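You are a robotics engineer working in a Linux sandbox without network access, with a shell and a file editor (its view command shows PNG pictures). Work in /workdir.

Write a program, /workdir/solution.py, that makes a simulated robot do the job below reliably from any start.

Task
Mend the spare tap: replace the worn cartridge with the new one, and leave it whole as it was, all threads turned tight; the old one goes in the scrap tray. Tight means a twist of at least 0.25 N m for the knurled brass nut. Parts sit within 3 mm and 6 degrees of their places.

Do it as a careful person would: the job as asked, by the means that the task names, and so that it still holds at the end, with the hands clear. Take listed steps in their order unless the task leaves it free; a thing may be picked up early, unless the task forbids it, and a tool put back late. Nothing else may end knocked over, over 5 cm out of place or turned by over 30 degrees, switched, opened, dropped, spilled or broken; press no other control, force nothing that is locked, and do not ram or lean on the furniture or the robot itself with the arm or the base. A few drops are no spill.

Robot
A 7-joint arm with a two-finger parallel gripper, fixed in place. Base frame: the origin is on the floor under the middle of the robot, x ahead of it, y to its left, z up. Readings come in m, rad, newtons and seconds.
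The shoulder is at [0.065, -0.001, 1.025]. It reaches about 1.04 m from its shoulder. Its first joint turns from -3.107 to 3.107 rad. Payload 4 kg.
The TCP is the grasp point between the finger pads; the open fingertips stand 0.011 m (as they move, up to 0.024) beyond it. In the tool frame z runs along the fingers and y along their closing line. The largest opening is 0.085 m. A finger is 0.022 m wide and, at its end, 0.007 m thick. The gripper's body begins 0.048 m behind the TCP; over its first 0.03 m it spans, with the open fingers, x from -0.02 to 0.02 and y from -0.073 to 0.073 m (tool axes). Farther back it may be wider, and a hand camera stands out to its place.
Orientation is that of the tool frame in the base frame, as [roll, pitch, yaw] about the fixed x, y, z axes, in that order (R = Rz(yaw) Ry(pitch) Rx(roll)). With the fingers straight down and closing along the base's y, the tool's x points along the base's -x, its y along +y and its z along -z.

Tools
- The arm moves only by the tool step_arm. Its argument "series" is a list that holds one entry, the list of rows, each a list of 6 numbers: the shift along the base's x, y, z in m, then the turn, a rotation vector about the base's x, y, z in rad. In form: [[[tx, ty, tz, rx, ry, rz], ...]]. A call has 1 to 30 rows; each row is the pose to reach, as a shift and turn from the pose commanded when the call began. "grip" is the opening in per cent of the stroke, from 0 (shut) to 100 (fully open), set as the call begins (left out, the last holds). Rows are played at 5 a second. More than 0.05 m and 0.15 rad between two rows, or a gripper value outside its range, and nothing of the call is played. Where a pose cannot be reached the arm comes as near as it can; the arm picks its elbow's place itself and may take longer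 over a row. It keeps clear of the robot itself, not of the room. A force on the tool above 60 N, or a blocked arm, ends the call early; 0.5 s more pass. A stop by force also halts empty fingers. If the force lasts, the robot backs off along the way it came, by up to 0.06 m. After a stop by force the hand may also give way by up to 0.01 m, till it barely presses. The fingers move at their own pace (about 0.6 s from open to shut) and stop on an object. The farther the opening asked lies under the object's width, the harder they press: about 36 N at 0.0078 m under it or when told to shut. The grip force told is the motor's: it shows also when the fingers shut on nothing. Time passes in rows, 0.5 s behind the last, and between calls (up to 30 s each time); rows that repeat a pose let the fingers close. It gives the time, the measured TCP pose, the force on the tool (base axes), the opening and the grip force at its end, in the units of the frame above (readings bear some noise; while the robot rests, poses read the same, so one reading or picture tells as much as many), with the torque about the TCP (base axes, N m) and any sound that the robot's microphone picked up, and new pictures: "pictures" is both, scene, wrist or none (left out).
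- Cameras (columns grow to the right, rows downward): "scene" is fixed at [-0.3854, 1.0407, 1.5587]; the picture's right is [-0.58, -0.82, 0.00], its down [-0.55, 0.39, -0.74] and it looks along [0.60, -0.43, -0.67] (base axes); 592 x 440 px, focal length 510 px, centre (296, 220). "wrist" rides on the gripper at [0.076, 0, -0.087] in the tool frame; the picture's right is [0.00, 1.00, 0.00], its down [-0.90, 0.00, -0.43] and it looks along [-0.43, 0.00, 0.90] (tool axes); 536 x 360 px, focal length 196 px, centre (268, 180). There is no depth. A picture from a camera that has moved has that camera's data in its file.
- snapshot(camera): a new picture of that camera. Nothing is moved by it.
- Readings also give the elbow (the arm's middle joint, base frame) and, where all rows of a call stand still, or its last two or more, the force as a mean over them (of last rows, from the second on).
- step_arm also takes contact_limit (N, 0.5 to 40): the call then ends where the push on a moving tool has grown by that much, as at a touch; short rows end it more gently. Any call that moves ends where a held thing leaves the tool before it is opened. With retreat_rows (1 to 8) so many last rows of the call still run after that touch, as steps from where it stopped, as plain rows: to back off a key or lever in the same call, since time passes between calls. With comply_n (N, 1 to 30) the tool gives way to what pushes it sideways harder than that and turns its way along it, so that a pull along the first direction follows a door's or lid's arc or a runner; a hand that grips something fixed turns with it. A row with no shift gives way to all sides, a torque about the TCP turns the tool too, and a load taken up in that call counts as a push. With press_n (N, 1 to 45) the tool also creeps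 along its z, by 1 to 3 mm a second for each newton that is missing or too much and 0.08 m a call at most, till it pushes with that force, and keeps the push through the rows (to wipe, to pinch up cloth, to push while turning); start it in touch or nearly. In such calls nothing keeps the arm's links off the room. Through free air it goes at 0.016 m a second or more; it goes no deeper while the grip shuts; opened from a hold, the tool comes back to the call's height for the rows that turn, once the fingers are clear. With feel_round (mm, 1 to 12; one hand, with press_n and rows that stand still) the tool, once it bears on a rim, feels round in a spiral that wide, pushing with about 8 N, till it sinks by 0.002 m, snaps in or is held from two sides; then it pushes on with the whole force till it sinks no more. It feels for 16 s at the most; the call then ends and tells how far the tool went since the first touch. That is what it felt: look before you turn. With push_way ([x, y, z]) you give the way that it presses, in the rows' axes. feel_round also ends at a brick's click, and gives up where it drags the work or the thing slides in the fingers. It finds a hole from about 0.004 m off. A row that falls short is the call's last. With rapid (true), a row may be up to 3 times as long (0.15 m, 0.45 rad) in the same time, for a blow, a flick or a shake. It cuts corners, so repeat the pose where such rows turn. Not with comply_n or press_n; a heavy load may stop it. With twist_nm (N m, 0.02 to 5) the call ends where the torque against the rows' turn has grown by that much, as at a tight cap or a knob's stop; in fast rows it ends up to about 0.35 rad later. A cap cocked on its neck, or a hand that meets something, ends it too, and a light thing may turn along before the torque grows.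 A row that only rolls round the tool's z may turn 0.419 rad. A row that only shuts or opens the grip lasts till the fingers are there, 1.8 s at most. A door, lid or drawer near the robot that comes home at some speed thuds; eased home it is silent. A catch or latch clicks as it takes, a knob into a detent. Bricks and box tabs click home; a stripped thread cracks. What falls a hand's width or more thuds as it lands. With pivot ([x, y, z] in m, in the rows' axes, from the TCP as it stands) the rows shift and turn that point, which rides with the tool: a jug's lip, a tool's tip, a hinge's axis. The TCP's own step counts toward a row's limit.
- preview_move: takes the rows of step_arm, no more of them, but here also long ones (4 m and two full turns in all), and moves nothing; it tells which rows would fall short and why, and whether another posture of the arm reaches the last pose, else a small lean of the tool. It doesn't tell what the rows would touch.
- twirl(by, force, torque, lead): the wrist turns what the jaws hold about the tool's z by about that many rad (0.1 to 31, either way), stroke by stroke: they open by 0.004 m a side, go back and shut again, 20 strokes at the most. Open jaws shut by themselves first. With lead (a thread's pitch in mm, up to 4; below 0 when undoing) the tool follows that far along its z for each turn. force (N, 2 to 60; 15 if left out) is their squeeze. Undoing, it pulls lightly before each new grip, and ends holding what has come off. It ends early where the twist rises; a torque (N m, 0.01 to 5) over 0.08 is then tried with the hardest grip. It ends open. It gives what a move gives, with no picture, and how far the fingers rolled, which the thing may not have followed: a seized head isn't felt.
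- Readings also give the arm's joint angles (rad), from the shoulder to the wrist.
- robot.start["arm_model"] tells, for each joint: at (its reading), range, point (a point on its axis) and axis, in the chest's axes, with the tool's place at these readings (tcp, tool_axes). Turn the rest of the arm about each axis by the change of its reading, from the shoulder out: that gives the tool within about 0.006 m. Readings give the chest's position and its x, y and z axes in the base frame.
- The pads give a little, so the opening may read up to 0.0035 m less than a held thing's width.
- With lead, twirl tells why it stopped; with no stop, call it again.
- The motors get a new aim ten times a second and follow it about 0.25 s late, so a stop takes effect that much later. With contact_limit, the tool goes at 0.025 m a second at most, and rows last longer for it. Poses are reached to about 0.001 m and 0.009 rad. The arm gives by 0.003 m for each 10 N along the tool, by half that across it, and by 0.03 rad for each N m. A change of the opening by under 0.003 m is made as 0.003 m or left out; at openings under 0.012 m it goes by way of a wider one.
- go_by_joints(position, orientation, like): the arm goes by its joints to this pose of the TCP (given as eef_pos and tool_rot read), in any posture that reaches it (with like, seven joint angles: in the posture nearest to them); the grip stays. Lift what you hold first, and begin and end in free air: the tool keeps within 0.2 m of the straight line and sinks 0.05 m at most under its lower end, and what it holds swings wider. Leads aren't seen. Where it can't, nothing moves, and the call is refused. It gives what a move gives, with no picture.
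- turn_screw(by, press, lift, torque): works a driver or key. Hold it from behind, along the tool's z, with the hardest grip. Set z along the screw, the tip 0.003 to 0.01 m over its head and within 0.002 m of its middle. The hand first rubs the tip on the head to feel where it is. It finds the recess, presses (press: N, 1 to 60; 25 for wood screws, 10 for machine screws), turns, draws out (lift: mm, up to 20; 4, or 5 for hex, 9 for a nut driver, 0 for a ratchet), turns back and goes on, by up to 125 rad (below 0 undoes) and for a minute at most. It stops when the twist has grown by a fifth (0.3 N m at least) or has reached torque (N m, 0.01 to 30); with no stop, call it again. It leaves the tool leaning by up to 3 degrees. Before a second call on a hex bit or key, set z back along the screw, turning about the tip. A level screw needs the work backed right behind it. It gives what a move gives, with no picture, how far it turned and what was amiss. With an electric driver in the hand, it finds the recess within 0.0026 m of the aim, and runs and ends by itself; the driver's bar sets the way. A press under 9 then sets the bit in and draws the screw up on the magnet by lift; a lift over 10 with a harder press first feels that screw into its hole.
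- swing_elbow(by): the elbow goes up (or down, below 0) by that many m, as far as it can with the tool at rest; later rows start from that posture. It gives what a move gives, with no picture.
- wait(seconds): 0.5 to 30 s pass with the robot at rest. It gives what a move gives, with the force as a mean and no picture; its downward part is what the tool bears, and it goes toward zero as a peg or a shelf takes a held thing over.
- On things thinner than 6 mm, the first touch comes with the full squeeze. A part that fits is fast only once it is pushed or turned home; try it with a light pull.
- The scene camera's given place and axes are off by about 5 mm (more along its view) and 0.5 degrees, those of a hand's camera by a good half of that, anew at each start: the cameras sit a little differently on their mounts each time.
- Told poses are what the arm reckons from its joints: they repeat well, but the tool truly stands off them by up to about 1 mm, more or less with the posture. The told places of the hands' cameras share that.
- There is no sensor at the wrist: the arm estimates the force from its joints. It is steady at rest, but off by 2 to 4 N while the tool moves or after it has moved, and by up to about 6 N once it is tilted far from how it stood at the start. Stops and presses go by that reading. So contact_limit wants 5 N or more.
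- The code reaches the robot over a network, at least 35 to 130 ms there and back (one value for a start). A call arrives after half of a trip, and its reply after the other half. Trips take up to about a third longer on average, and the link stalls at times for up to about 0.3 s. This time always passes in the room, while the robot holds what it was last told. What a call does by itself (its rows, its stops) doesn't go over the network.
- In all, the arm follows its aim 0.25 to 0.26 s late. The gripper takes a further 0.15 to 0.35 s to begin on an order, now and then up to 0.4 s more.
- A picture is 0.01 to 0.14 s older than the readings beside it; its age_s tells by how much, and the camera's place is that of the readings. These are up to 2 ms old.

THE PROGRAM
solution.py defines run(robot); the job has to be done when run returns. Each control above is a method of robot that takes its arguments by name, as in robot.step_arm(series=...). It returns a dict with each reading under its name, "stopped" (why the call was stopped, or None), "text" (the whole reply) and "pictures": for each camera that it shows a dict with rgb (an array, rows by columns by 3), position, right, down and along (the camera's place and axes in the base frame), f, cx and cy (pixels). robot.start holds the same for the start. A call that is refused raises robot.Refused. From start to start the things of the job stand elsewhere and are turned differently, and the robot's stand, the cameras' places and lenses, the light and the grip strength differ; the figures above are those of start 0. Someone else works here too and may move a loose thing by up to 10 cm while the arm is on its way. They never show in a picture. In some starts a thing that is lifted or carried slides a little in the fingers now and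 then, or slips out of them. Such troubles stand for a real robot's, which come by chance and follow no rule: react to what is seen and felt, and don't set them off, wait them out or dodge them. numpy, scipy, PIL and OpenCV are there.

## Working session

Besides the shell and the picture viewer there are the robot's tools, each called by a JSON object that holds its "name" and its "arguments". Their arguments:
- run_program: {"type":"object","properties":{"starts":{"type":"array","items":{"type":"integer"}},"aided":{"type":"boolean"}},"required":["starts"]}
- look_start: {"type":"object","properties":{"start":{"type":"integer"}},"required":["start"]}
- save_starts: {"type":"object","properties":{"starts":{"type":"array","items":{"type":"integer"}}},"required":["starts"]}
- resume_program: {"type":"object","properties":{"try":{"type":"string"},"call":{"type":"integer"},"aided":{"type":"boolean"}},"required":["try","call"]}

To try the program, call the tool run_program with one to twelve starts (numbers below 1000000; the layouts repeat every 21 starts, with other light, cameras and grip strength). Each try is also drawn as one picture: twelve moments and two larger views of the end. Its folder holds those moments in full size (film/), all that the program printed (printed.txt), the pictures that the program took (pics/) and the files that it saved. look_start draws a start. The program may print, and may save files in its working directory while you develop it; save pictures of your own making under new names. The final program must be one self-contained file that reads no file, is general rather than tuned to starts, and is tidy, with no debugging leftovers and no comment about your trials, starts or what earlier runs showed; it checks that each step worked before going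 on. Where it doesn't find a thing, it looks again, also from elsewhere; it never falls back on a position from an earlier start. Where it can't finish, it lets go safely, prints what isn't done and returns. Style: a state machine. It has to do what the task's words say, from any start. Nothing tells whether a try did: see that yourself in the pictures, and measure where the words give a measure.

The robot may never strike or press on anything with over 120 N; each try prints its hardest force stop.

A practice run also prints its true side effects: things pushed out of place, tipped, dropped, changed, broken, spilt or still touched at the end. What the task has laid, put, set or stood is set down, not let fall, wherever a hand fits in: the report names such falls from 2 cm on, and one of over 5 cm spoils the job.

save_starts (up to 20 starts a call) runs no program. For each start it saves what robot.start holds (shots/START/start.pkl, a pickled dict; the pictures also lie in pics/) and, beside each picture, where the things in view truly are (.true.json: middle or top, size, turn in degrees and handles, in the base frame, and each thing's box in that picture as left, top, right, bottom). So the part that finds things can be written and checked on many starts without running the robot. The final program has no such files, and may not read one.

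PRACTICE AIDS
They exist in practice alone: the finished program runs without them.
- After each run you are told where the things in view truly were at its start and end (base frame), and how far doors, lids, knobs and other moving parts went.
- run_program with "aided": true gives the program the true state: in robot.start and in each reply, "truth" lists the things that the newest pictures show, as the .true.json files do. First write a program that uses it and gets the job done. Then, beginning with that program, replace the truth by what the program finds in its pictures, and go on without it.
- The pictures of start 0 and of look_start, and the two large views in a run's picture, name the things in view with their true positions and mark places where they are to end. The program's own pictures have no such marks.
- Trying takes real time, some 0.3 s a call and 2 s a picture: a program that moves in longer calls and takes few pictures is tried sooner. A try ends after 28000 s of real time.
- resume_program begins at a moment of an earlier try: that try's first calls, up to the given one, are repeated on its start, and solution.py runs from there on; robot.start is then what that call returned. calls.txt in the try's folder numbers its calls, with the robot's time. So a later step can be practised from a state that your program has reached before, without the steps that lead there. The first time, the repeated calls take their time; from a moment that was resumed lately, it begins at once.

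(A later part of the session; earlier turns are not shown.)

```bash
cd /workdir; cat tmp/cal.py; cat pk.py; cat mont.py; cat pl.sh; ls runs/016_start12 runs/016_start17 | head -150
```

```text
import pickle,glob,sys,numpy as np,cv2
from scipy.spatial.transform import Rotation as Rot
from scipy.optimize import least_squares
def proj(p,X,c=np.zeros(7)):
    A=np.c_[p['right'],p['down'],p['along']]; v=(X-p['position'])@A-c[:3]; v=v@Rot.from_rotvec(c[3:6]).as_matrix()
    return np.stack([p['cx']+p['f']*(1+c[6])*v[...,0]/v[...,2],p['cy']+p['f']*(1+c[6])*v[...,1]/v[...,2]],-1)
for run in sorted(glob.glob('runs/01[46]_*')):
    obs=[]
    for f in sorted(glob.glob(run+'/0[1-7]*.pkl')):
        d=pickle.load(open(f,'rb')); p=d['pic']; T={t['name']:t for t in d['truth']}
        X=np.array(T['chrome dome']['centre']); X[2]=.926; u=proj(p,X); im=p['rgb'].astype('f4')
        yy,xx=np.mgrid[:360,:536]; r=.0085*p['f']/((X-p['position'])@p['along'])+3
        near=np.hypot(xx-u[0],yy-u[1])<r
        R,G,B=im.transpose(2,0,1); red=(R-G)*near; blue=(B-R)*near
        w=np.clip(red/np.percentile(red[near],93),0,1)+np.clip(blue/np.percentile(blue[near],93),0,1); w=np.clip((w-.2)/.5,0,1)
        c=np.array([(w*xx).sum(),(w*yy).sum()])/w.sum(); obs.append((p,c))
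    def res(x): return np.r_[np.concatenate([(proj(p,x[:3],x[3:])-c)/.3 for p,c in obs]),x[3:6]/.002,x[6:9]/.005,x[9]/.01,(x[2]-.926)/.001]
    s=least_squares(res,np.r_[X,np.zeros(7)],x_scale=.001); print(run,X,np.round(s.x[:3],4),np.round(s.x[3:]*1000,1),np.round(s.fun[:2*len(obs)]*.3,1))
import sys,cv2,pickle,numpy as np
# usage: pk.py out cols scale box files(pkl)...
out,cols,sc,box=sys.argv[1],int(sys.argv[2]),float(sys.argv[3]),sys.argv[4]
ims=[]
for f in sys.argv[5:]:
    im=pickle.load(open(f,'rb'))['pic']['rgb'][:,:,::-1]
    if box!='-':
        x0,y0,x1,y1=map(int,box.split(',')); im=im[y0:y1,x0:x1]
    im=cv2.resize(im,None,fx=sc,fy=sc,interpolation=cv2.INTER_CUBIC)
    cv2.putText(im,f.split('/')[-2][-8:]+' '+f.split('/')[-1][:-4],(4,14),0,0.45,(0,255,255),1)
    ims.append(im)
while len(ims)%cols: ims.append(ims[0]*0)
cv2.imwrite(out,np.vstack([np.hstack(ims[i:i+cols]) for i in range(0,len(ims),cols)]))
import sys,cv2,numpy as np
# usage: mont.py out cols scale x0,y0,x1,y1 files...
out,cols,sc,box=sys.argv[1],int(sys.argv[2]),float(sys.argv[3]),sys.argv[4]
ims=[]
for f in sys.argv[5:]:
    im=cv2.imread(f)
    if box!='-':
        x0,y0,x1,y1=map(int,box.split(',')); im=im[y0:y1,x0:x1]
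    im=cv2.resize(im,None,fx=sc,fy=sc,interpolation=cv2.INTER_CUBIC)
    cv2.putText(im,f.split('/')[-1][:-4],(4,14),0,0.5,(0,255,255),1)
    ims.append(im)
while len(ims)%cols: ims.append(ims[0]*0)
cv2.imwrite(out,np.vstack([np.hstack(ims[i:i+cols]) for i in range(0,len(ims),cols)]))
#!/bin/bash
grep -v "\['mean force: \[[^]]*\]'\]\|\[\"stopped in row" $1/printed.txt | sed 's/rot \[[^]]*\]//; s/M \[[^]]*\]//; s/STOP stopped in row [0-9]*: the force on the tool changed.*/TOUCH/' | cut -c1-170
runs/016_start12:
01_over.pkl
02_mid.pkl
03_cal0.pkl
04_cal1.pkl
05_cal2.pkl
06_cal3.pkl
07_on_lever.pkl
08_off_lever.pkl
09_park_lever.pkl
10_on_dome.pkl
11_off_dome.pkl
12_park_dome.pkl
13_on_nut.pkl
14_off_nut.pkl
15_park_nut.pkl
16_on_washer.pkl
17_off_washer.pkl
18_park_washer.pkl
19_on_worn.pkl
20_off_worn.pkl
21_park_worn.pkl
22_far_new.pkl
23_near_new.pkl
24_lean_new.pkl
25_leanpark_new.pkl
26_table_new.pkl
27_pick_new.pkl
28_aside_new.pkl
29_fit_new.pkl
30_done_new.pkl
31_table_washer.pkl
32_pick_washer.pkl
33_aside_washer.pkl
34_fit_washer.pkl
35_done_washer.pkl
36_table_nut.pkl
37_pick_nut.pkl
38_aside_nut.pkl
39_fit_nut.pkl
40_done_nut.pkl
41_table_dome.pkl
42_pick_dome.pkl
43_aside_dome.pkl
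44_fit_dome.pkl
45_done_dome.pkl
46_table_lever.pkl
47_pick_lever.pkl
48_aside_lever.pkl
49_fit_lever.pkl
50_done_lever.pkl
calls.txt
film
film.png
pics
printed.txt
solution.py

runs/016_start17:
01_over.pkl
02_mid.pkl
03_cal0.pkl
04_cal1.pkl
05_cal2.pkl
06_cal3.pkl
07_on_lever.pkl
08_off_lever.pkl
09_park_lever.pkl
10_on_dome.pkl
11_off_dome.pkl
12_park_dome.pkl
13_on_nut.pkl
14_off_nut.pkl
15_park_nut.pkl
16_on_washer.pkl
17_off_washer.pkl
18_park_washer.pkl
19_on_worn.pkl
20_off_worn.pkl
21_park_worn.pkl
22_far_new.pkl
23_near_new.pkl
24_lean_new.pkl
25_leanpark_new.pkl
26_table_new.pkl
27_pick_new.pkl
28_aside_new.pkl
29_fit_new.pkl
30_done_new.pkl
31_table_washer.pkl
32_pick_washer.pkl
33_lost.pkl
34_lost.pkl
calls.txt
film
film.png
pics
printed.txt
solution.py
```

```bash
cd /workdir; python pk.py tmp/a.png 4 0.8 - runs/016_start12/{01,02,03,07,08,09,10,11,13,14,16,17,19,20,21,22}_*.pkl; python pk.py tmp/b.png 4 0.8 - runs/016_start12/{23,24,26,27,28,29,30,31,32,33,35,36,38,41,46,48}_*.pkl; cat runs/016_start12/printed.txt | head -150
```

```text
  jump 5.5 [0.3572, 0.3643, 1.1] 0.0853 0.0 []
[0.545, 0.049, -0.353, 1.765, 0.024, 0.827, -0.014] [0.0781, 0.004, 1.445]
  grip 28.0 [0.4811, 0.5164, 0.9252] 0.044 26.3 []
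   29.1 [0.4811, 0.5166, 0.9653] 0.044 26.2 ['heard: pop']
HAND off lever [ 0.8 -0.5  7.3] tilt 0 yaw -35.0 gap 0.044 26.2
spot [0.405 0.41  0.74 ] 0.065906994
HAND park lever [0.8 0.3 7.6] tilt 0 yaw -35.0 gap 0.044 27.2
  grip 48.1 [0.4807, 0.5163, 0.8949] 0.056 26.3 ['heard: pop']
HAND off dome [ 0.3  0.5 16.2] tilt 0 yaw -35.0 gap 0.056 27.0
spot [0.595 0.435 0.74 ] 0.065906994
HAND park dome [ 0.8 -0.3 15.7] tilt 0 yaw -35.0 gap 0.056 26.8
  roll -4.3 5.4 j7 -2.32 [0.4815, 0.5157, 0.8863] [-2.7, -0.4, 1.7] 0.07 0.06 []
  roll 5.6 5.7 j7 2.592 [0.4801, 0.5163, 0.8875] [-4.6, 0.4, 1.3] 0.05 0.0488 []
   nut [0.481, 0.517, 0.877] -74.0 0 tap [0.437, 0.547, 0.806] -35.0
  roll -5.39 6.7 j7 -2.189 [0.4812, 0.5157, 0.887] [-2.2, -0.3, 0.9] 0.13 0.06 []
  roll 5.6 5.8 j7 2.805 [0.4803, 0.5164, 0.8889] [-4.8, 1.8, 1.2] 0.03 0.0485 []
   nut [0.481, 0.516, 0.878] -114.0 0 tap [0.437, 0.547, 0.806] -35.0
  roll -5.61 7.6 j7 -2.143 [0.4815, 0.5164, 0.8884] [-1.5, -1.1, 0.9] -0.01 0.0605 []
  roll 5.6 5.8 j7 2.78 [0.4806, 0.5165, 0.8904] [-7.0, 0.1, 0.9] 0.04 0.0488 []
   nut [0.481, 0.516, 0.88] -152.0 0 tap [0.437, 0.547, 0.806] -35.0
  roll -5.58 7.6 j7 -2.161 [0.4813, 0.5157, 0.89] [-2.7, -1.9, 1.7] 0.08 0.06 []
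  roll 5.6 5.7 j7 2.805 [0.4799, 0.516, 0.892] [-4.9, 1.3, 0.6] 0.02 0.0485 []
   nut [0.481, 0.516, 0.881] 170.0 0 tap [0.437, 0.547, 0.806] -35.0
  pull 0.0 [-5.0, 0.2, -3.3]
  roll -5.61 8.0 j7 -2.143 [0.4811, 0.5156, 0.8916] [-3.0, -0.6, 4.0] 0.02 0.06 []
  roll 5.6 5.8 j7 2.784 [0.4805, 0.5161, 0.8929] [-4.6, -0.2, 0.7] 0.09 0.048 []
   nut [0.481, 0.516, 0.882] 131.0 0 tap [0.437, 0.547, 0.806] -35.0
  pull 0.0020000000000000018 [-4.1, -0.4, -0.6]
  roll -1.16 1.7 j7 1.864 [0.4818, 0.5166, 0.9563] [-1.2, -0.1, 1.0] 0.1 0.048 []
HAND off nut [-1.2 -0.7 10.8] tilt 0 yaw 64.0 gap 0.048 26.8
spot [0.275 0.5   0.74 ] 0.06698449
HAND park nut [-1.5  0.5 11.1] tilt 0 yaw 44.0 gap 0.048 26.7
  grip 167.6 [0.4808, 0.5166, 0.906] 0.0355 16.4 []
HAND off washer [-1.2  0.1 21.5] tilt 0 yaw -35.0 gap 0.0355 16.1
spot [0.405 0.32  0.74 ] 0.065
HAND park washer [-0.7 -0.8 21.7] tilt 0 yaw -35.0 gap 0.0355 15.7
  grip 188.5 [0.481, 0.5161, 0.8973] 0.0348 26.5 []
HAND off worn [-0.7 -0.3 16.7] tilt 0 yaw -35.0 gap 0.0348 26.3
HAND park worn [ 0.2  0.1 17.4] tilt 0 yaw -35.0 gap 0.0348 26.2
lean 0.4
  grip 212.1 [0.134, 0.801, 0.7885] 0.0345 27.2 []
HAND lean new [-0.8  0.4  8. ] tilt 0 yaw 51.0 gap 0.0345 26.8
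spot [0.23  0.585 0.74 ] 0.06892249
HAND leanpark new [0.2 0.8 7.5] tilt 0 yaw 40.0 gap 0.0345 26.6
  grip 232.5 [0.2312, 0.5841, 0.7934] 0.0345 26.7 []
HAND pick new [ 0.4  0.1 17.6] tilt 0 yaw 40.0 gap 0.0345 26.7
HAND fit new [ 0.1 -0.1 20.2] tilt 0 yaw 43.0 gap 0.0345 26.4
  seat 245.8 [0.4806, 0.516, 0.9001] 0.0345 27.2 []
DONE new [-8.0e-04 -3.0e-04  8.8e-01] [0.844, 0.916] 78.0
  grip 263.0 [0.4046, 0.3202, 0.7636] 0.0355 16.1 []
HAND pick washer [ 0.2  0.1 21.9] tilt 0 yaw -35.0 gap 0.0355 14.2
HAND fit washer [-0.4 -0.1 22. ] tilt 0 yaw -35.0 gap 0.0355 14.8
  seat 277.6 [0.481, 0.5162, 0.9058] 0.0355 14.7 []
DONE washer [ 2.00e-04 -3.00e-04  8.84e-01] [0.882, 0.886] 0.0
  grip 291.4 [0.2766, 0.499, 0.7653] 0.0475 26.3 []
HAND pick nut [0.3 0.2 9.9] tilt 0 yaw 44.0 gap 0.0475 26.1
HAND fit nut [ 0.4 -0.1 11. ] tilt 0 yaw 44.0 gap 0.0475 26.8
  seat 306.2 [0.4809, 0.5163, 0.892] 0.048 26.9 []
  roll -4.25 6.6 j7 -2.302 [0.4806, 0.5172, 0.891] [-2.1, 2.4, 5.5] 0.06 0.0475 []
   nut [0.481, 0.516, 0.88] 160.0 0 tap [0.437, 0.547, 0.806] -35.0
  roll 5.1 6.5 j7 2.229 [0.4808, 0.5167, 0.8906] [-1.6, -1.8, 0.6] 0.11 0.0605 []
  roll -5.03 6.0 j7 -2.185 [0.4806, 0.5167, 0.8895] [-0.5, -0.9, 5.4] 0.19 0.048 []
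   nut [0.481, 0.516, 0.879] -128.0 0 tap [0.437, 0.547, 0.806] -35.0
  roll 4.98 6.2 j7 2.159 [0.4809, 0.5165, 0.8889] [-0.5, -0.7, 0.3] 0.12 0.0605 []
  roll -4.96 7.2 j7 -2.19 [0.4807, 0.5167, 0.8879] [1.0, -1.1, 1.8] 0.06 0.0485 []
   nut [0.481, 0.516, 0.878] -52.0 0 tap [0.437, 0.547, 0.806] -35.0
  roll 4.99 6.5 j7 2.232 [0.481, 0.5164, 0.8874] [-0.5, -1.6, 1.0] 0.03 0.0595 []
  roll -5.03 1.6 j7 1.59 [0.4808, 0.5164, 0.8877] [-0.8, -1.0, 0.2] 0.14 0.0488 ['stopped in row 3: the torque grew by the amount asked; the commanded pose is now the measured one']
   nut [0.481, 0.516, 0.878] -99.0 0 tap [0.437, 0.547, 0.806] -35.0
  roll 0.05 0.8 j7 1.644 [0.4809, 0.5165, 0.8879] [0.1, 0.1, 0.7] 0.21 0.06 []
  roll -0.6 4.5 j7 1.08 [0.4806, 0.5163, 0.8876] [0.4, -0.9, 0.9] 0.29 0.0488 []
   nut [0.481, 0.516, 0.878] -134.0 0 tap [0.437, 0.547, 0.806] -35.0
[0.21, -0.17, 0.27]
[0.21, -0.05, 0.25]
  twirl 370.1 [0.4813, 0.5166, 0.8876] 0.0727 0.0 []
   nut [0.481, 0.516, 0.878] -162.0 0 tap [0.437, 0.547, 0.806] -35.0
DONE nut [ 2.00e-04 -3.00e-04  8.78e-01] [0.863, 0.893] -127.0
  grip 384.8 [0.5947, 0.4349, 0.7777] 0.056 26.7 []
HAND pick dome [-0.5  0.2 16.4] tilt 0 yaw -35.0 gap 0.056 27.1
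HAND fit dome [-0.5 -0.  16. ] tilt 0 yaw -35.0 gap 0.056 26.5
  seat 398.7 [0.4812, 0.5169, 0.8969] 0.056 27.1 []
  top 405.1 [0.4811, 0.5162, 0.9266] 0.0215 0.1 []
  press15 407.5 [0.4812, 0.5166, 0.9261] 0.022 0.3 []
  press21 409.9 [0.4814, 0.5167, 0.925] 0.0225 1.9 ['heard: snap']
DONE dome [ 2.00e-04 -3.00e-04  8.79e-01] [0.858, 0.901] 0.0
  grip 424.1 [0.404, 0.4108, 0.7658] 0.044 26.8 []
HAND pick lever [-0.9 -0.3  8.9] tilt 0 yaw -35.0 gap 0.044 26.5
HAND fit lever [ 0.3  0.5 11.2] tilt 3 yaw -35.0 gap 0.044 26.8
  seat 437.0 [0.48, 0.5165, 0.9287] 0.044 26.4 []
  top 442.5 [0.4803, 0.5161, 0.9524] 0.014 0.0 []
  press15 444.9 [0.4804, 0.5164, 0.9521] 0.014 0.8 []
  press21 447.3 [0.4801, 0.5164, 0.9508] 0.0145 1.1 ['heard: snap']
DONE lever [4.00e-04 3.00e-04 9.18e-01] [0.901, 0.934] 0.0
```

View /workdir/tmp/a.png

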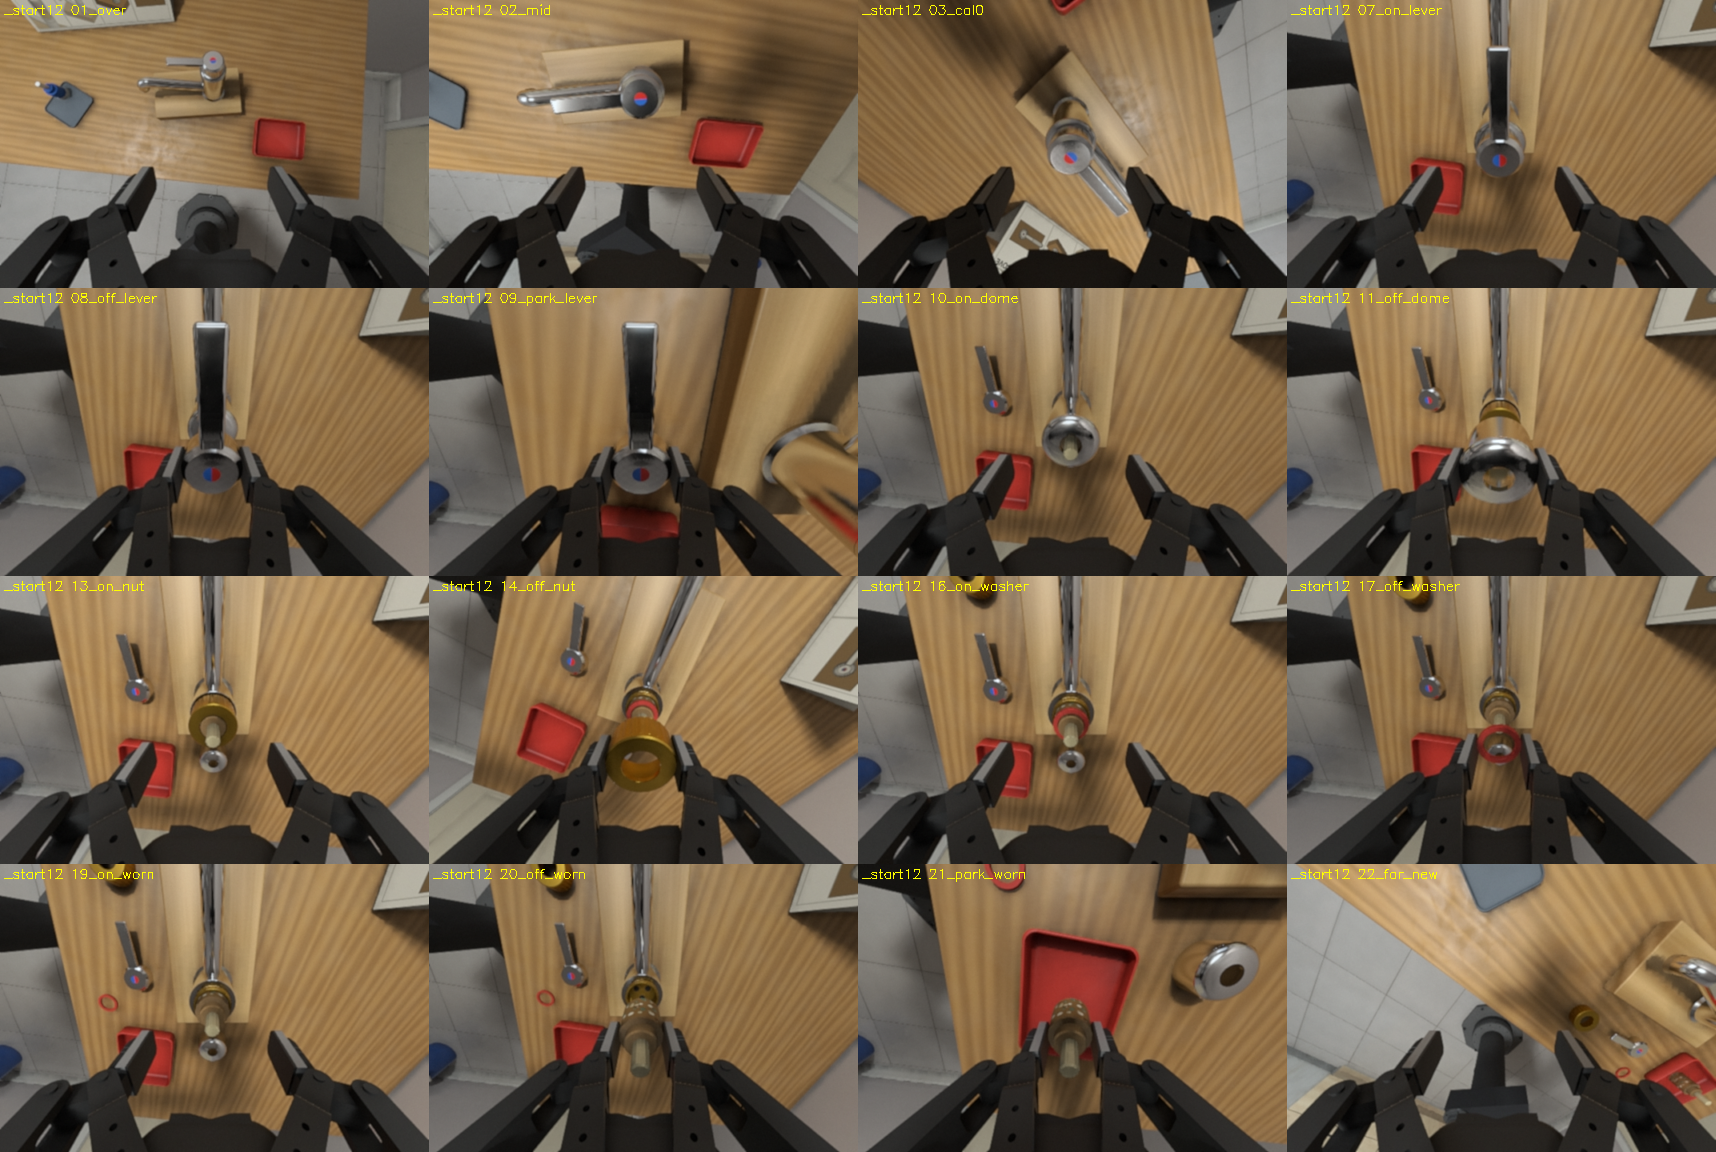

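View /workdir/tmp/b.png

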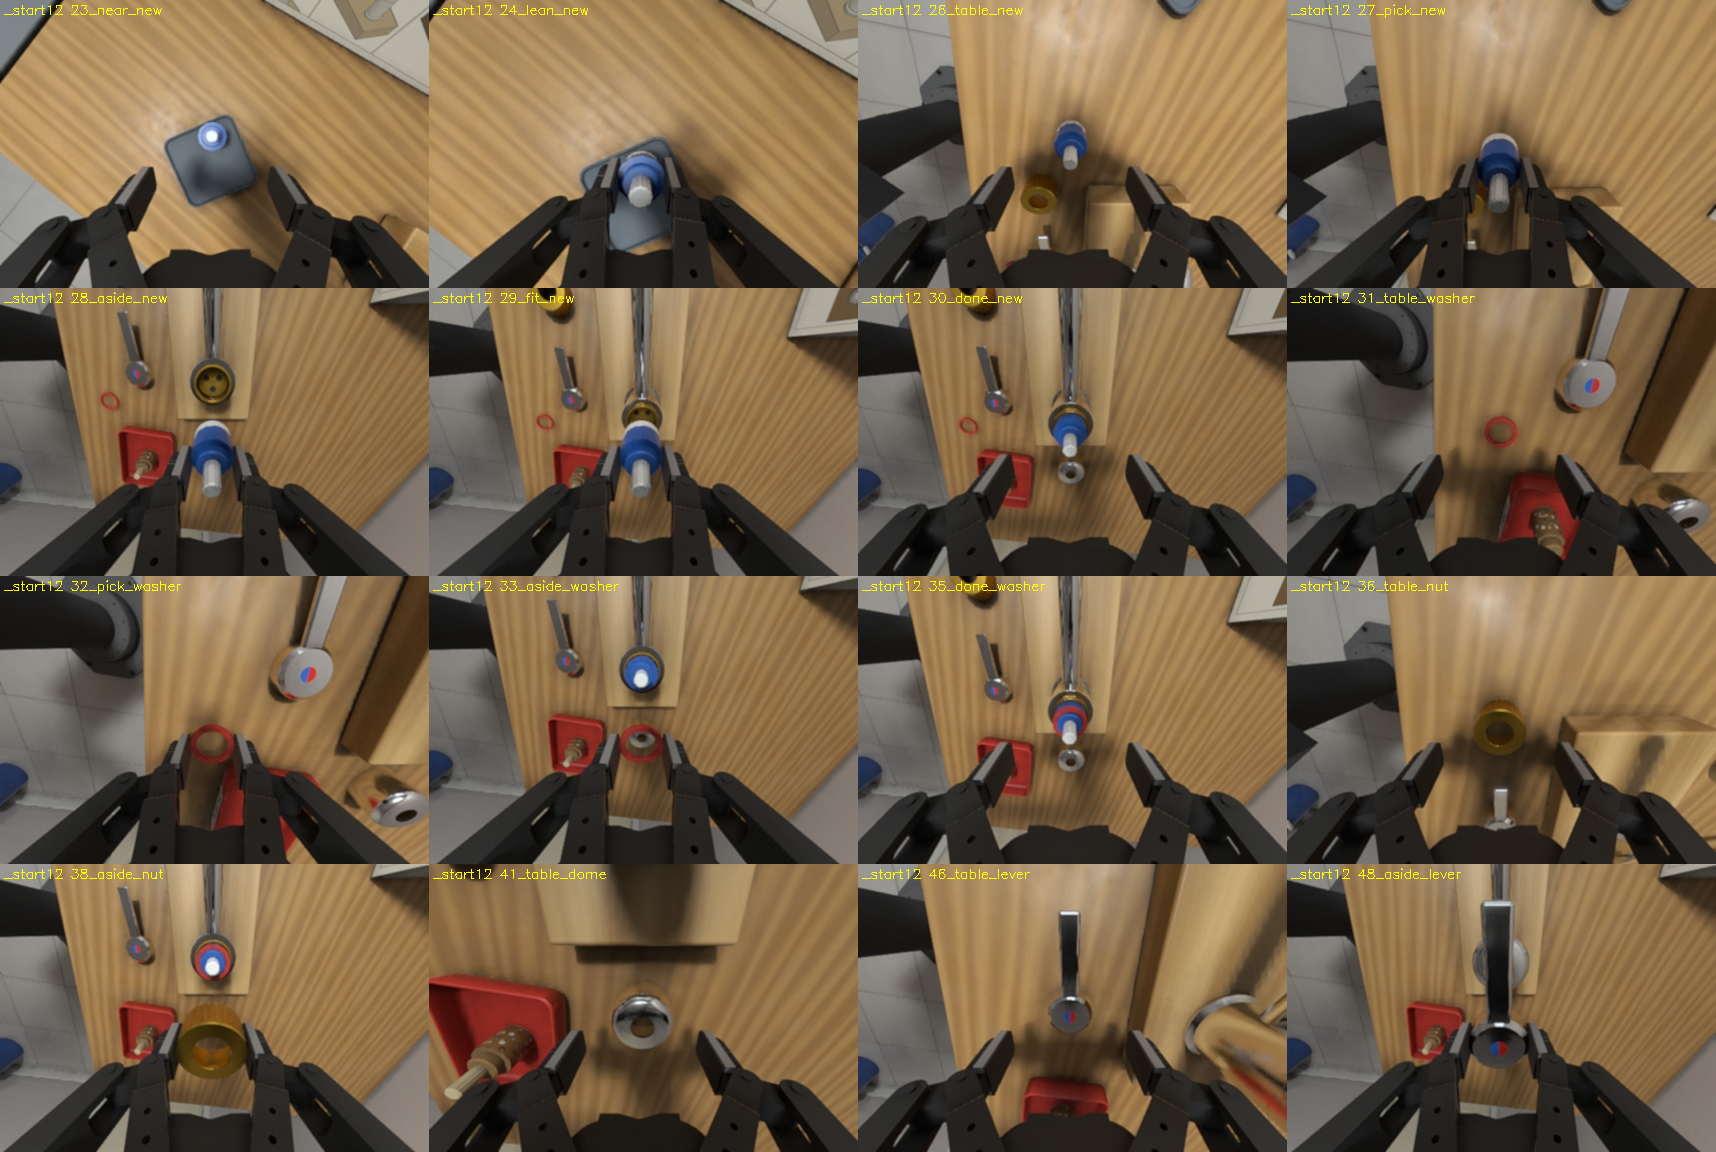

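```bash
cd /workdir; cat > tmp/lay.py <<'E'
import pickle,json,glob,numpy as np,cv2,math
ims=[]
for n in range(21):
    s=pickle.load(open(f'shots/{n}/start.pkl','rb'))
    f=glob.glob(f'shots/{n}/pics/*scene.true.json')[0]; T=json.load(open(f)); T=T if isinstance(T,list) else T.get('things',T)
    T={t['name']:t for t in T}
    def ra(k):
        if k not in T: return None
        c=T[k].get('centre',T[k].get('top')); return round(math.hypot(c[0]-.06,c[1]),3),round(math.degrees(math.atan2(c[1],c[0]-.06))),T[k]['yaw']
    print(n,s['chest position'],s['eef_pos'],'lev',ra('chrome dome'),'tray',ra('scrap'),'new',ra('new cartridge'),'leaf',ra('tap leaflet'),T['tap leaflet']['size'] if 'tap leaflet' in T else '')
    ims.append(cv2.resize(s['pictures']['scene']['rgb'][:,:,::-1],(355,264),interpolation=cv2.INTER_AREA))
print(s.keys()); print(s['arm_model'])
ims+= [ims[0]*0]*4
cv2.imwrite('tmp/a.png',np.vstack([np.hstack(ims[i:i+5]) for i in range(0,25,5)]))
E
python tmp/lay.py
```

```text
0 [-0.0001, 0.0, 1.0248] [-0.0597, 0.3717, 1.1272] lev (0.581, 64, -65.0) tray (0.584, 42, -66.0) new (0.843, 90, -40.0) leaf None 
1 [0.0, -0.0, 1.0248] [0.1207, 0.3564, 1.1504] lev (0.597, 62, -15.0) tray (0.511, 31, -46.0) new (0.686, 90, 54.0) leaf None 
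2 [-0.0001, -0.0, 1.0249] [0.4509, 0.0894, 1.1077] lev (0.519, 68, 13.0) tray (0.449, 21, -70.0) new (0.63, 90, -13.0) leaf None 
3 [-0.0001, -0.0001, 1.0248] [0.4252, 0.1745, 1.126] lev (0.58, 57, -58.0) tray (0.614, 35, -34.0) new (0.815, 86, 163.0) leaf None 
4 [0.0, -0.0001, 1.0249] [0.5121, 0.1644, 1.0903] lev (0.561, 59, -23.0) tray (0.403, 32, -51.0) new (0.722, 97, 135.0) leaf None 
5 [0.0, 0.0001, 1.0249] [0.4656, 0.2671, 1.0253] lev (0.461, 60, -46.0) tray (0.454, 33, -62.0) new (0.728, 95, -22.0) leaf None 
6 [-0.0001, 0.0, 1.0247] [0.0372, 0.374, 1.1204] lev (0.674, 59, -49.0) tray (0.507, 38, -79.0) new (0.736, 91, -43.0) leaf None 
7 [-0.0002, -0.0001, 1.0249] [0.069, 0.3696, 1.0884] lev (0.607, 56, -54.0) tray (0.676, 31, -51.0) new (0.734, 82, 139.0) leaf None 
8 [-0.0001, -0.0, 1.0249] [0.1483, 0.3457, 1.0933] lev (0.446, 44, -81.0) tray (0.451, 18, -44.0) new (0.623, 83, 130.0) leaf None 
9 [-0.0001, -0.0001, 1.0246] [0.48, -0.0289, 1.071] lev (0.459, 50, -28.0) tray (0.452, 26, -48.0) new (0.654, 94, 53.0) leaf None 
10 [-0.0, -0.0001, 1.0247] [0.2406, 0.2891, 1.1224] lev (0.623, 42, -57.0) tray (0.699, 24, -50.0) new (0.8, 80, -151.0) leaf None 
11 [-0.0001, -0.0001, 1.0248] [-0.013, 0.3758, 1.1513] lev (0.615, 71, 5.0) tray (0.504, 30, -63.0) new (0.757, 91, 171.0) leaf None 
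12 [-0.0003, 0.0001, 1.0248] [0.0645, 0.3705, 1.1001] lev (0.667, 51, -35.0) tray (0.566, 31, -45.0) new (0.807, 85, 52.0) leaf None 
13 [-0.0001, -0.0002, 1.0248] [0.216, 0.4062, 1.0631] lev (0.511, 61, -59.0) tray (0.554, 32, -37.0) new (0.766, 91, -41.0) leaf None 
14 [0.0, 0.0, 1.0249] [0.4212, -0.0085, 1.0985] lev (0.614, 47, -80.0) tray (0.585, 24, -45.0) new (0.737, 81, -61.0) leaf None 
15 [0.0, 0.0001, 1.0249] [0.389, 0.2449, 1.1268] lev (0.618, 59, -4.0) tray (0.557, 39, -64.0) new (0.804, 91, 33.0) leaf None 
16 [0.0, 0.0, 1.0247] [-0.1268, 0.3546, 1.1011] lev (0.483, 74, -74.0) tray (0.484, 48, -36.0) new (0.816, 93, -74.0) leaf None 
17 [-0.0, 0.0001, 1.0248] [0.3627, 0.0995, 1.1405] lev (0.598, 60, -83.0) tray (0.663, 28, -38.0) new (0.872, 83, -120.0) leaf None 
18 [0.0001, -0.0, 1.0247] [-0.0679, 0.3702, 1.0731] lev (0.646, 70, -8.0) tray (0.515, 41, -42.0) new (0.815, 89, -130.0) leaf None 
19 [-0.0, 0.0, 1.0249] [0.5185, 0.1632, 1.0853] lev (0.675, 56, -5.0) tray (0.595, 29, -35.0) new (0.743, 80, -88.0) leaf None 
20 [0.0, -0.0001, 1.0248] [0.2247, 0.359, 1.0685] lev (0.502, 56, -64.0) tray (0.432, 25, -30.0) new (0.666, 98, 102.0) leaf None 
dict_keys(['stopped', 'text', 't', 'eef_pos', 'tool_rot', 'force', 'moment', 'finger_gap', 'finger_force', 'joint angles', 'elbow', 'chest position', 'chest axes', 'pictures', 'arm_model'])
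{'at': [1.11928, 0.20612, -0.02304, 1.55264, 0.00489, 1.3823, 1.99823], 'range': [[-3.05433, 3.05433], [-2.19911, 2.19911], [-3.05433, 3.05433], [0.03491, 2.53073], [-3.05433, 3.05433], [-2.04204, 2.04204], [-3.05433, 3.05433]], 'point': [[0.06, 0.0, -0.1284], [0.0648, -0.0023, 0.0], [0.0894, 0.0336, 0.2059], [0.1023, 0.075, 0.4119], [0.1815, 0.2639, 0.373], [0.2246, 0.3587, 0.3532], [0.2245, 0.3588, 0.1857]], 'axis': [[0.0, 0.0, 1.0], [-0.8998, 0.4363, 0.0], [-0.0893, -0.1841, -0.9788], [-0.9094, 0.4159, 0.0047], [-0.4078, -0.8938, 0.1868], [-0.9098, 0.4151, -0.0002], [-0.0004, -0.0005, 1.0]], 'slides': [False, False, False, False, False, False, False], 'tcp': [0.2246, 0.3589, 0.0437], 'tool_axes': [[-1.0, 0.0007, -0.0004], [0.0007, 1.0, 0.0005], [0.0004, 0.0005, -1.0]]}
```

View /workdir/tmp/a.png

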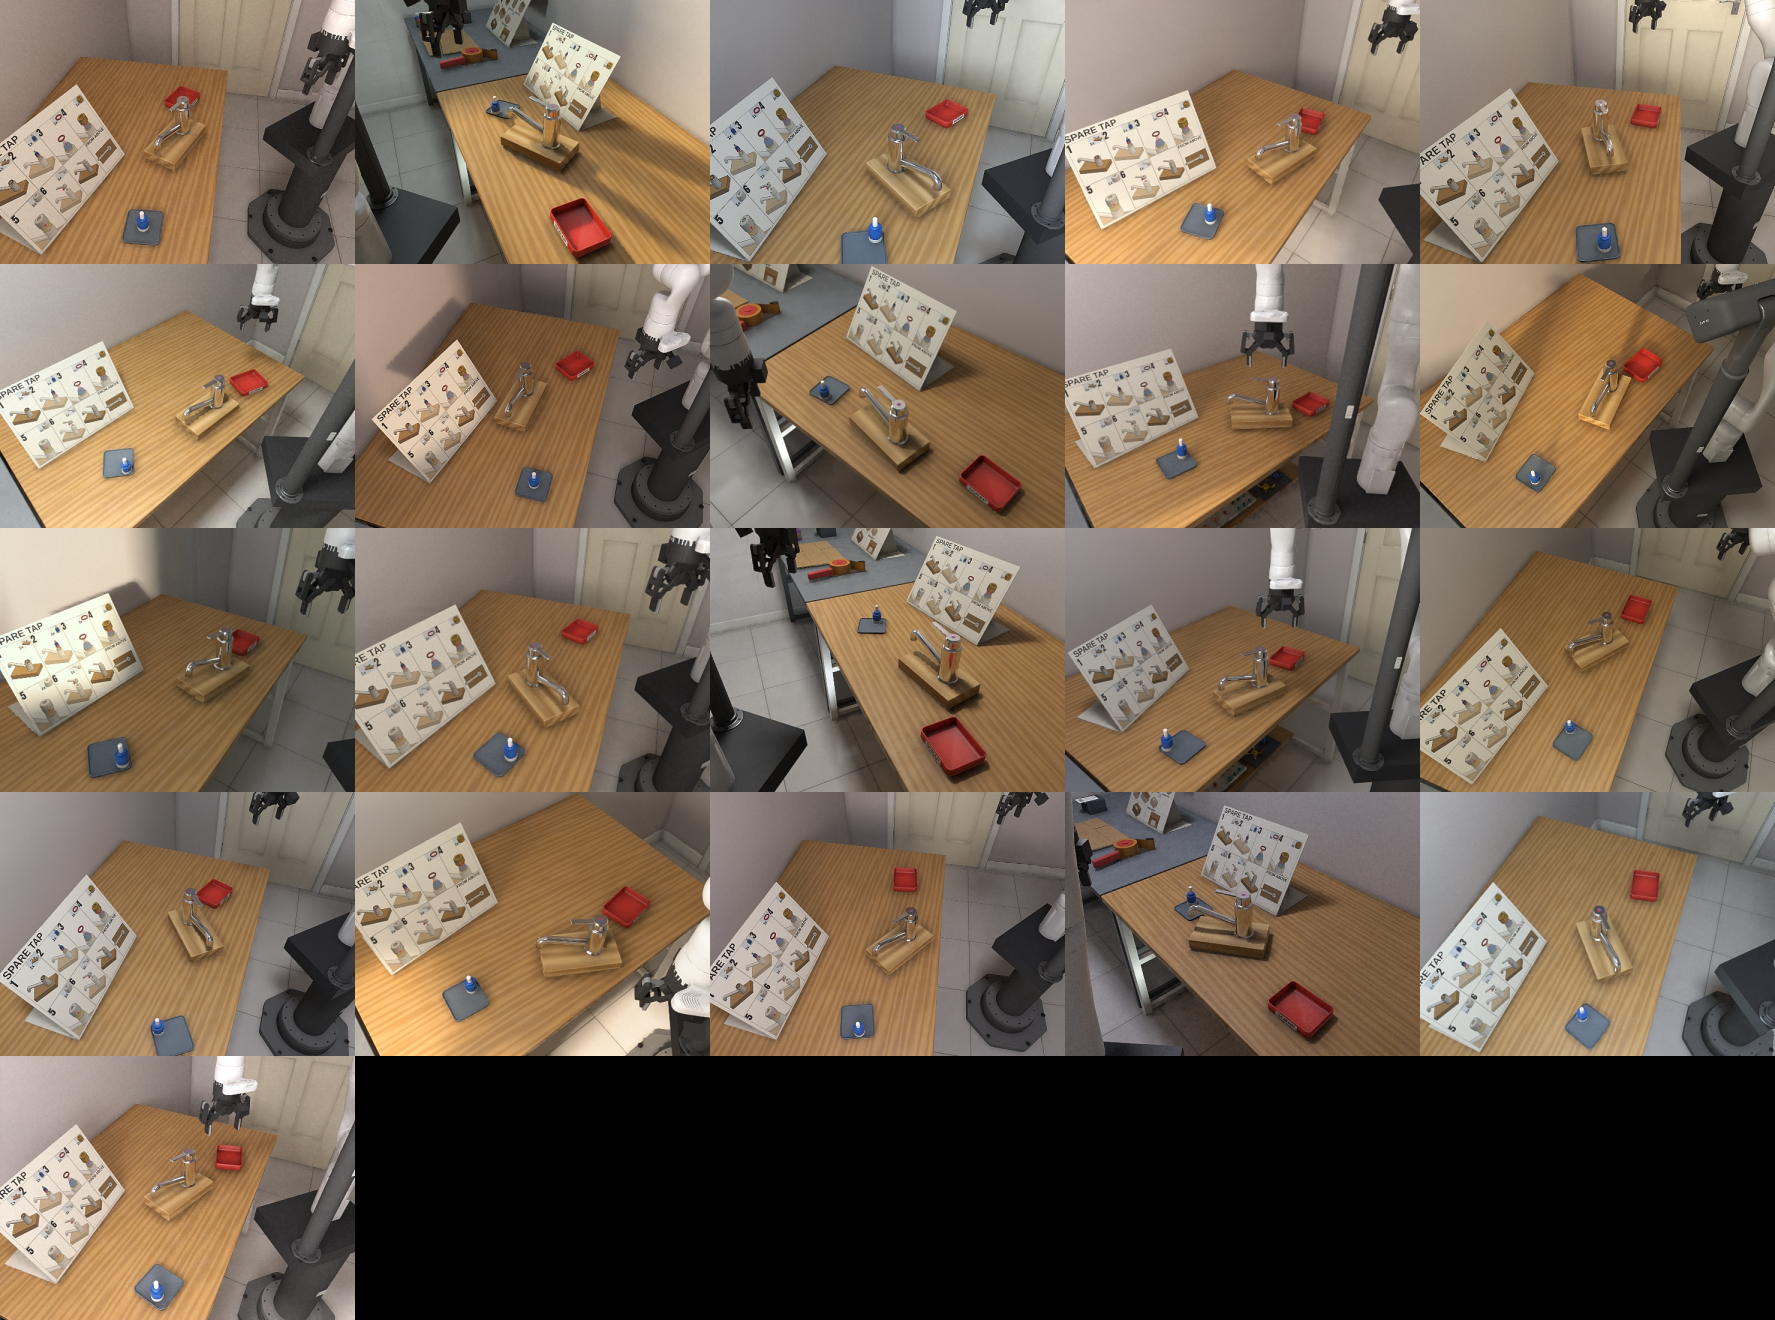

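```bash
cd /workdir; python - <<'E'
import pickle,json,glob,numpy as np,cv2,math
a=pickle.load(open('shots/3/start.pkl','rb'))['pictures']['scene']['rgb'][130:370,0:270,::-1]
b=pickle.load(open('shots/16/start.pkl','rb'))['pictures']['scene']['rgb'][40:280,0:270,::-1]
cv2.imwrite('tmp/a.png',cv2.resize(np.hstack([a,b]),None,fx=3,fy=3,interpolation=cv2.INTER_CUBIC))
f=glob.glob(f'shots/6/pics/*scene.true.json')[0]; print(open(f).read()[:2500])
E
ls runs/003_start0/pics | head -30; ls pics | head
```

```text
{"time_s": 0.0, "things": [{"name": "spare tap", "centre": [0.37, 0.621, 0.806], "size": [0.256, 0.13, 0.132], "yaw": -49.0, "tilt": 0, "foot_top_z": [0.74, 0.872], "box": [232, 192, 321, 280]}, {"name": "new cartridge", "centre": [0.044, 0.736, 0.781], "size": [0.035, 0.035, 0.072], "yaw": -43.0, "tilt": 0, "foot_top_z": [0.745, 0.817], "box": [290, 347, 307, 375]}, {"name": "chrome dome", "centre": [0.404, 0.58, 0.879], "size": [0.056, 0.056, 0.043], "yaw": -49.0, "tilt": 0, "foot_top_z": [0.858, 0.901], "box": [272, 173, 297, 198]}, {"name": "tap lever", "centre": [0.383, 0.605, 0.918], "size": [0.108, 0.044, 0.033], "yaw": -49.0, "tilt": 0, "foot_top_z": [0.901, 0.934], "box": [266, 163, 294, 194]}, {"name": "scrap", "top": [0.458, 0.314, 0.744], "size": [0.134, 0.104], "yaw": -79.0}]}
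000_scene.json
000_scene.png
000_wrist.json
000_wrist.png
006_wrist.json
006_wrist.png
009_wrist.json
009_wrist.png
012_wrist.json
012_wrist.png
016_wrist.json
016_wrist.png
019_wrist.json
019_wrist.png
022_wrist.json
022_wrist.png
026_wrist.json
026_wrist.png
029_wrist.json
029_wrist.png
032_wrist.json
032_wrist.png
```

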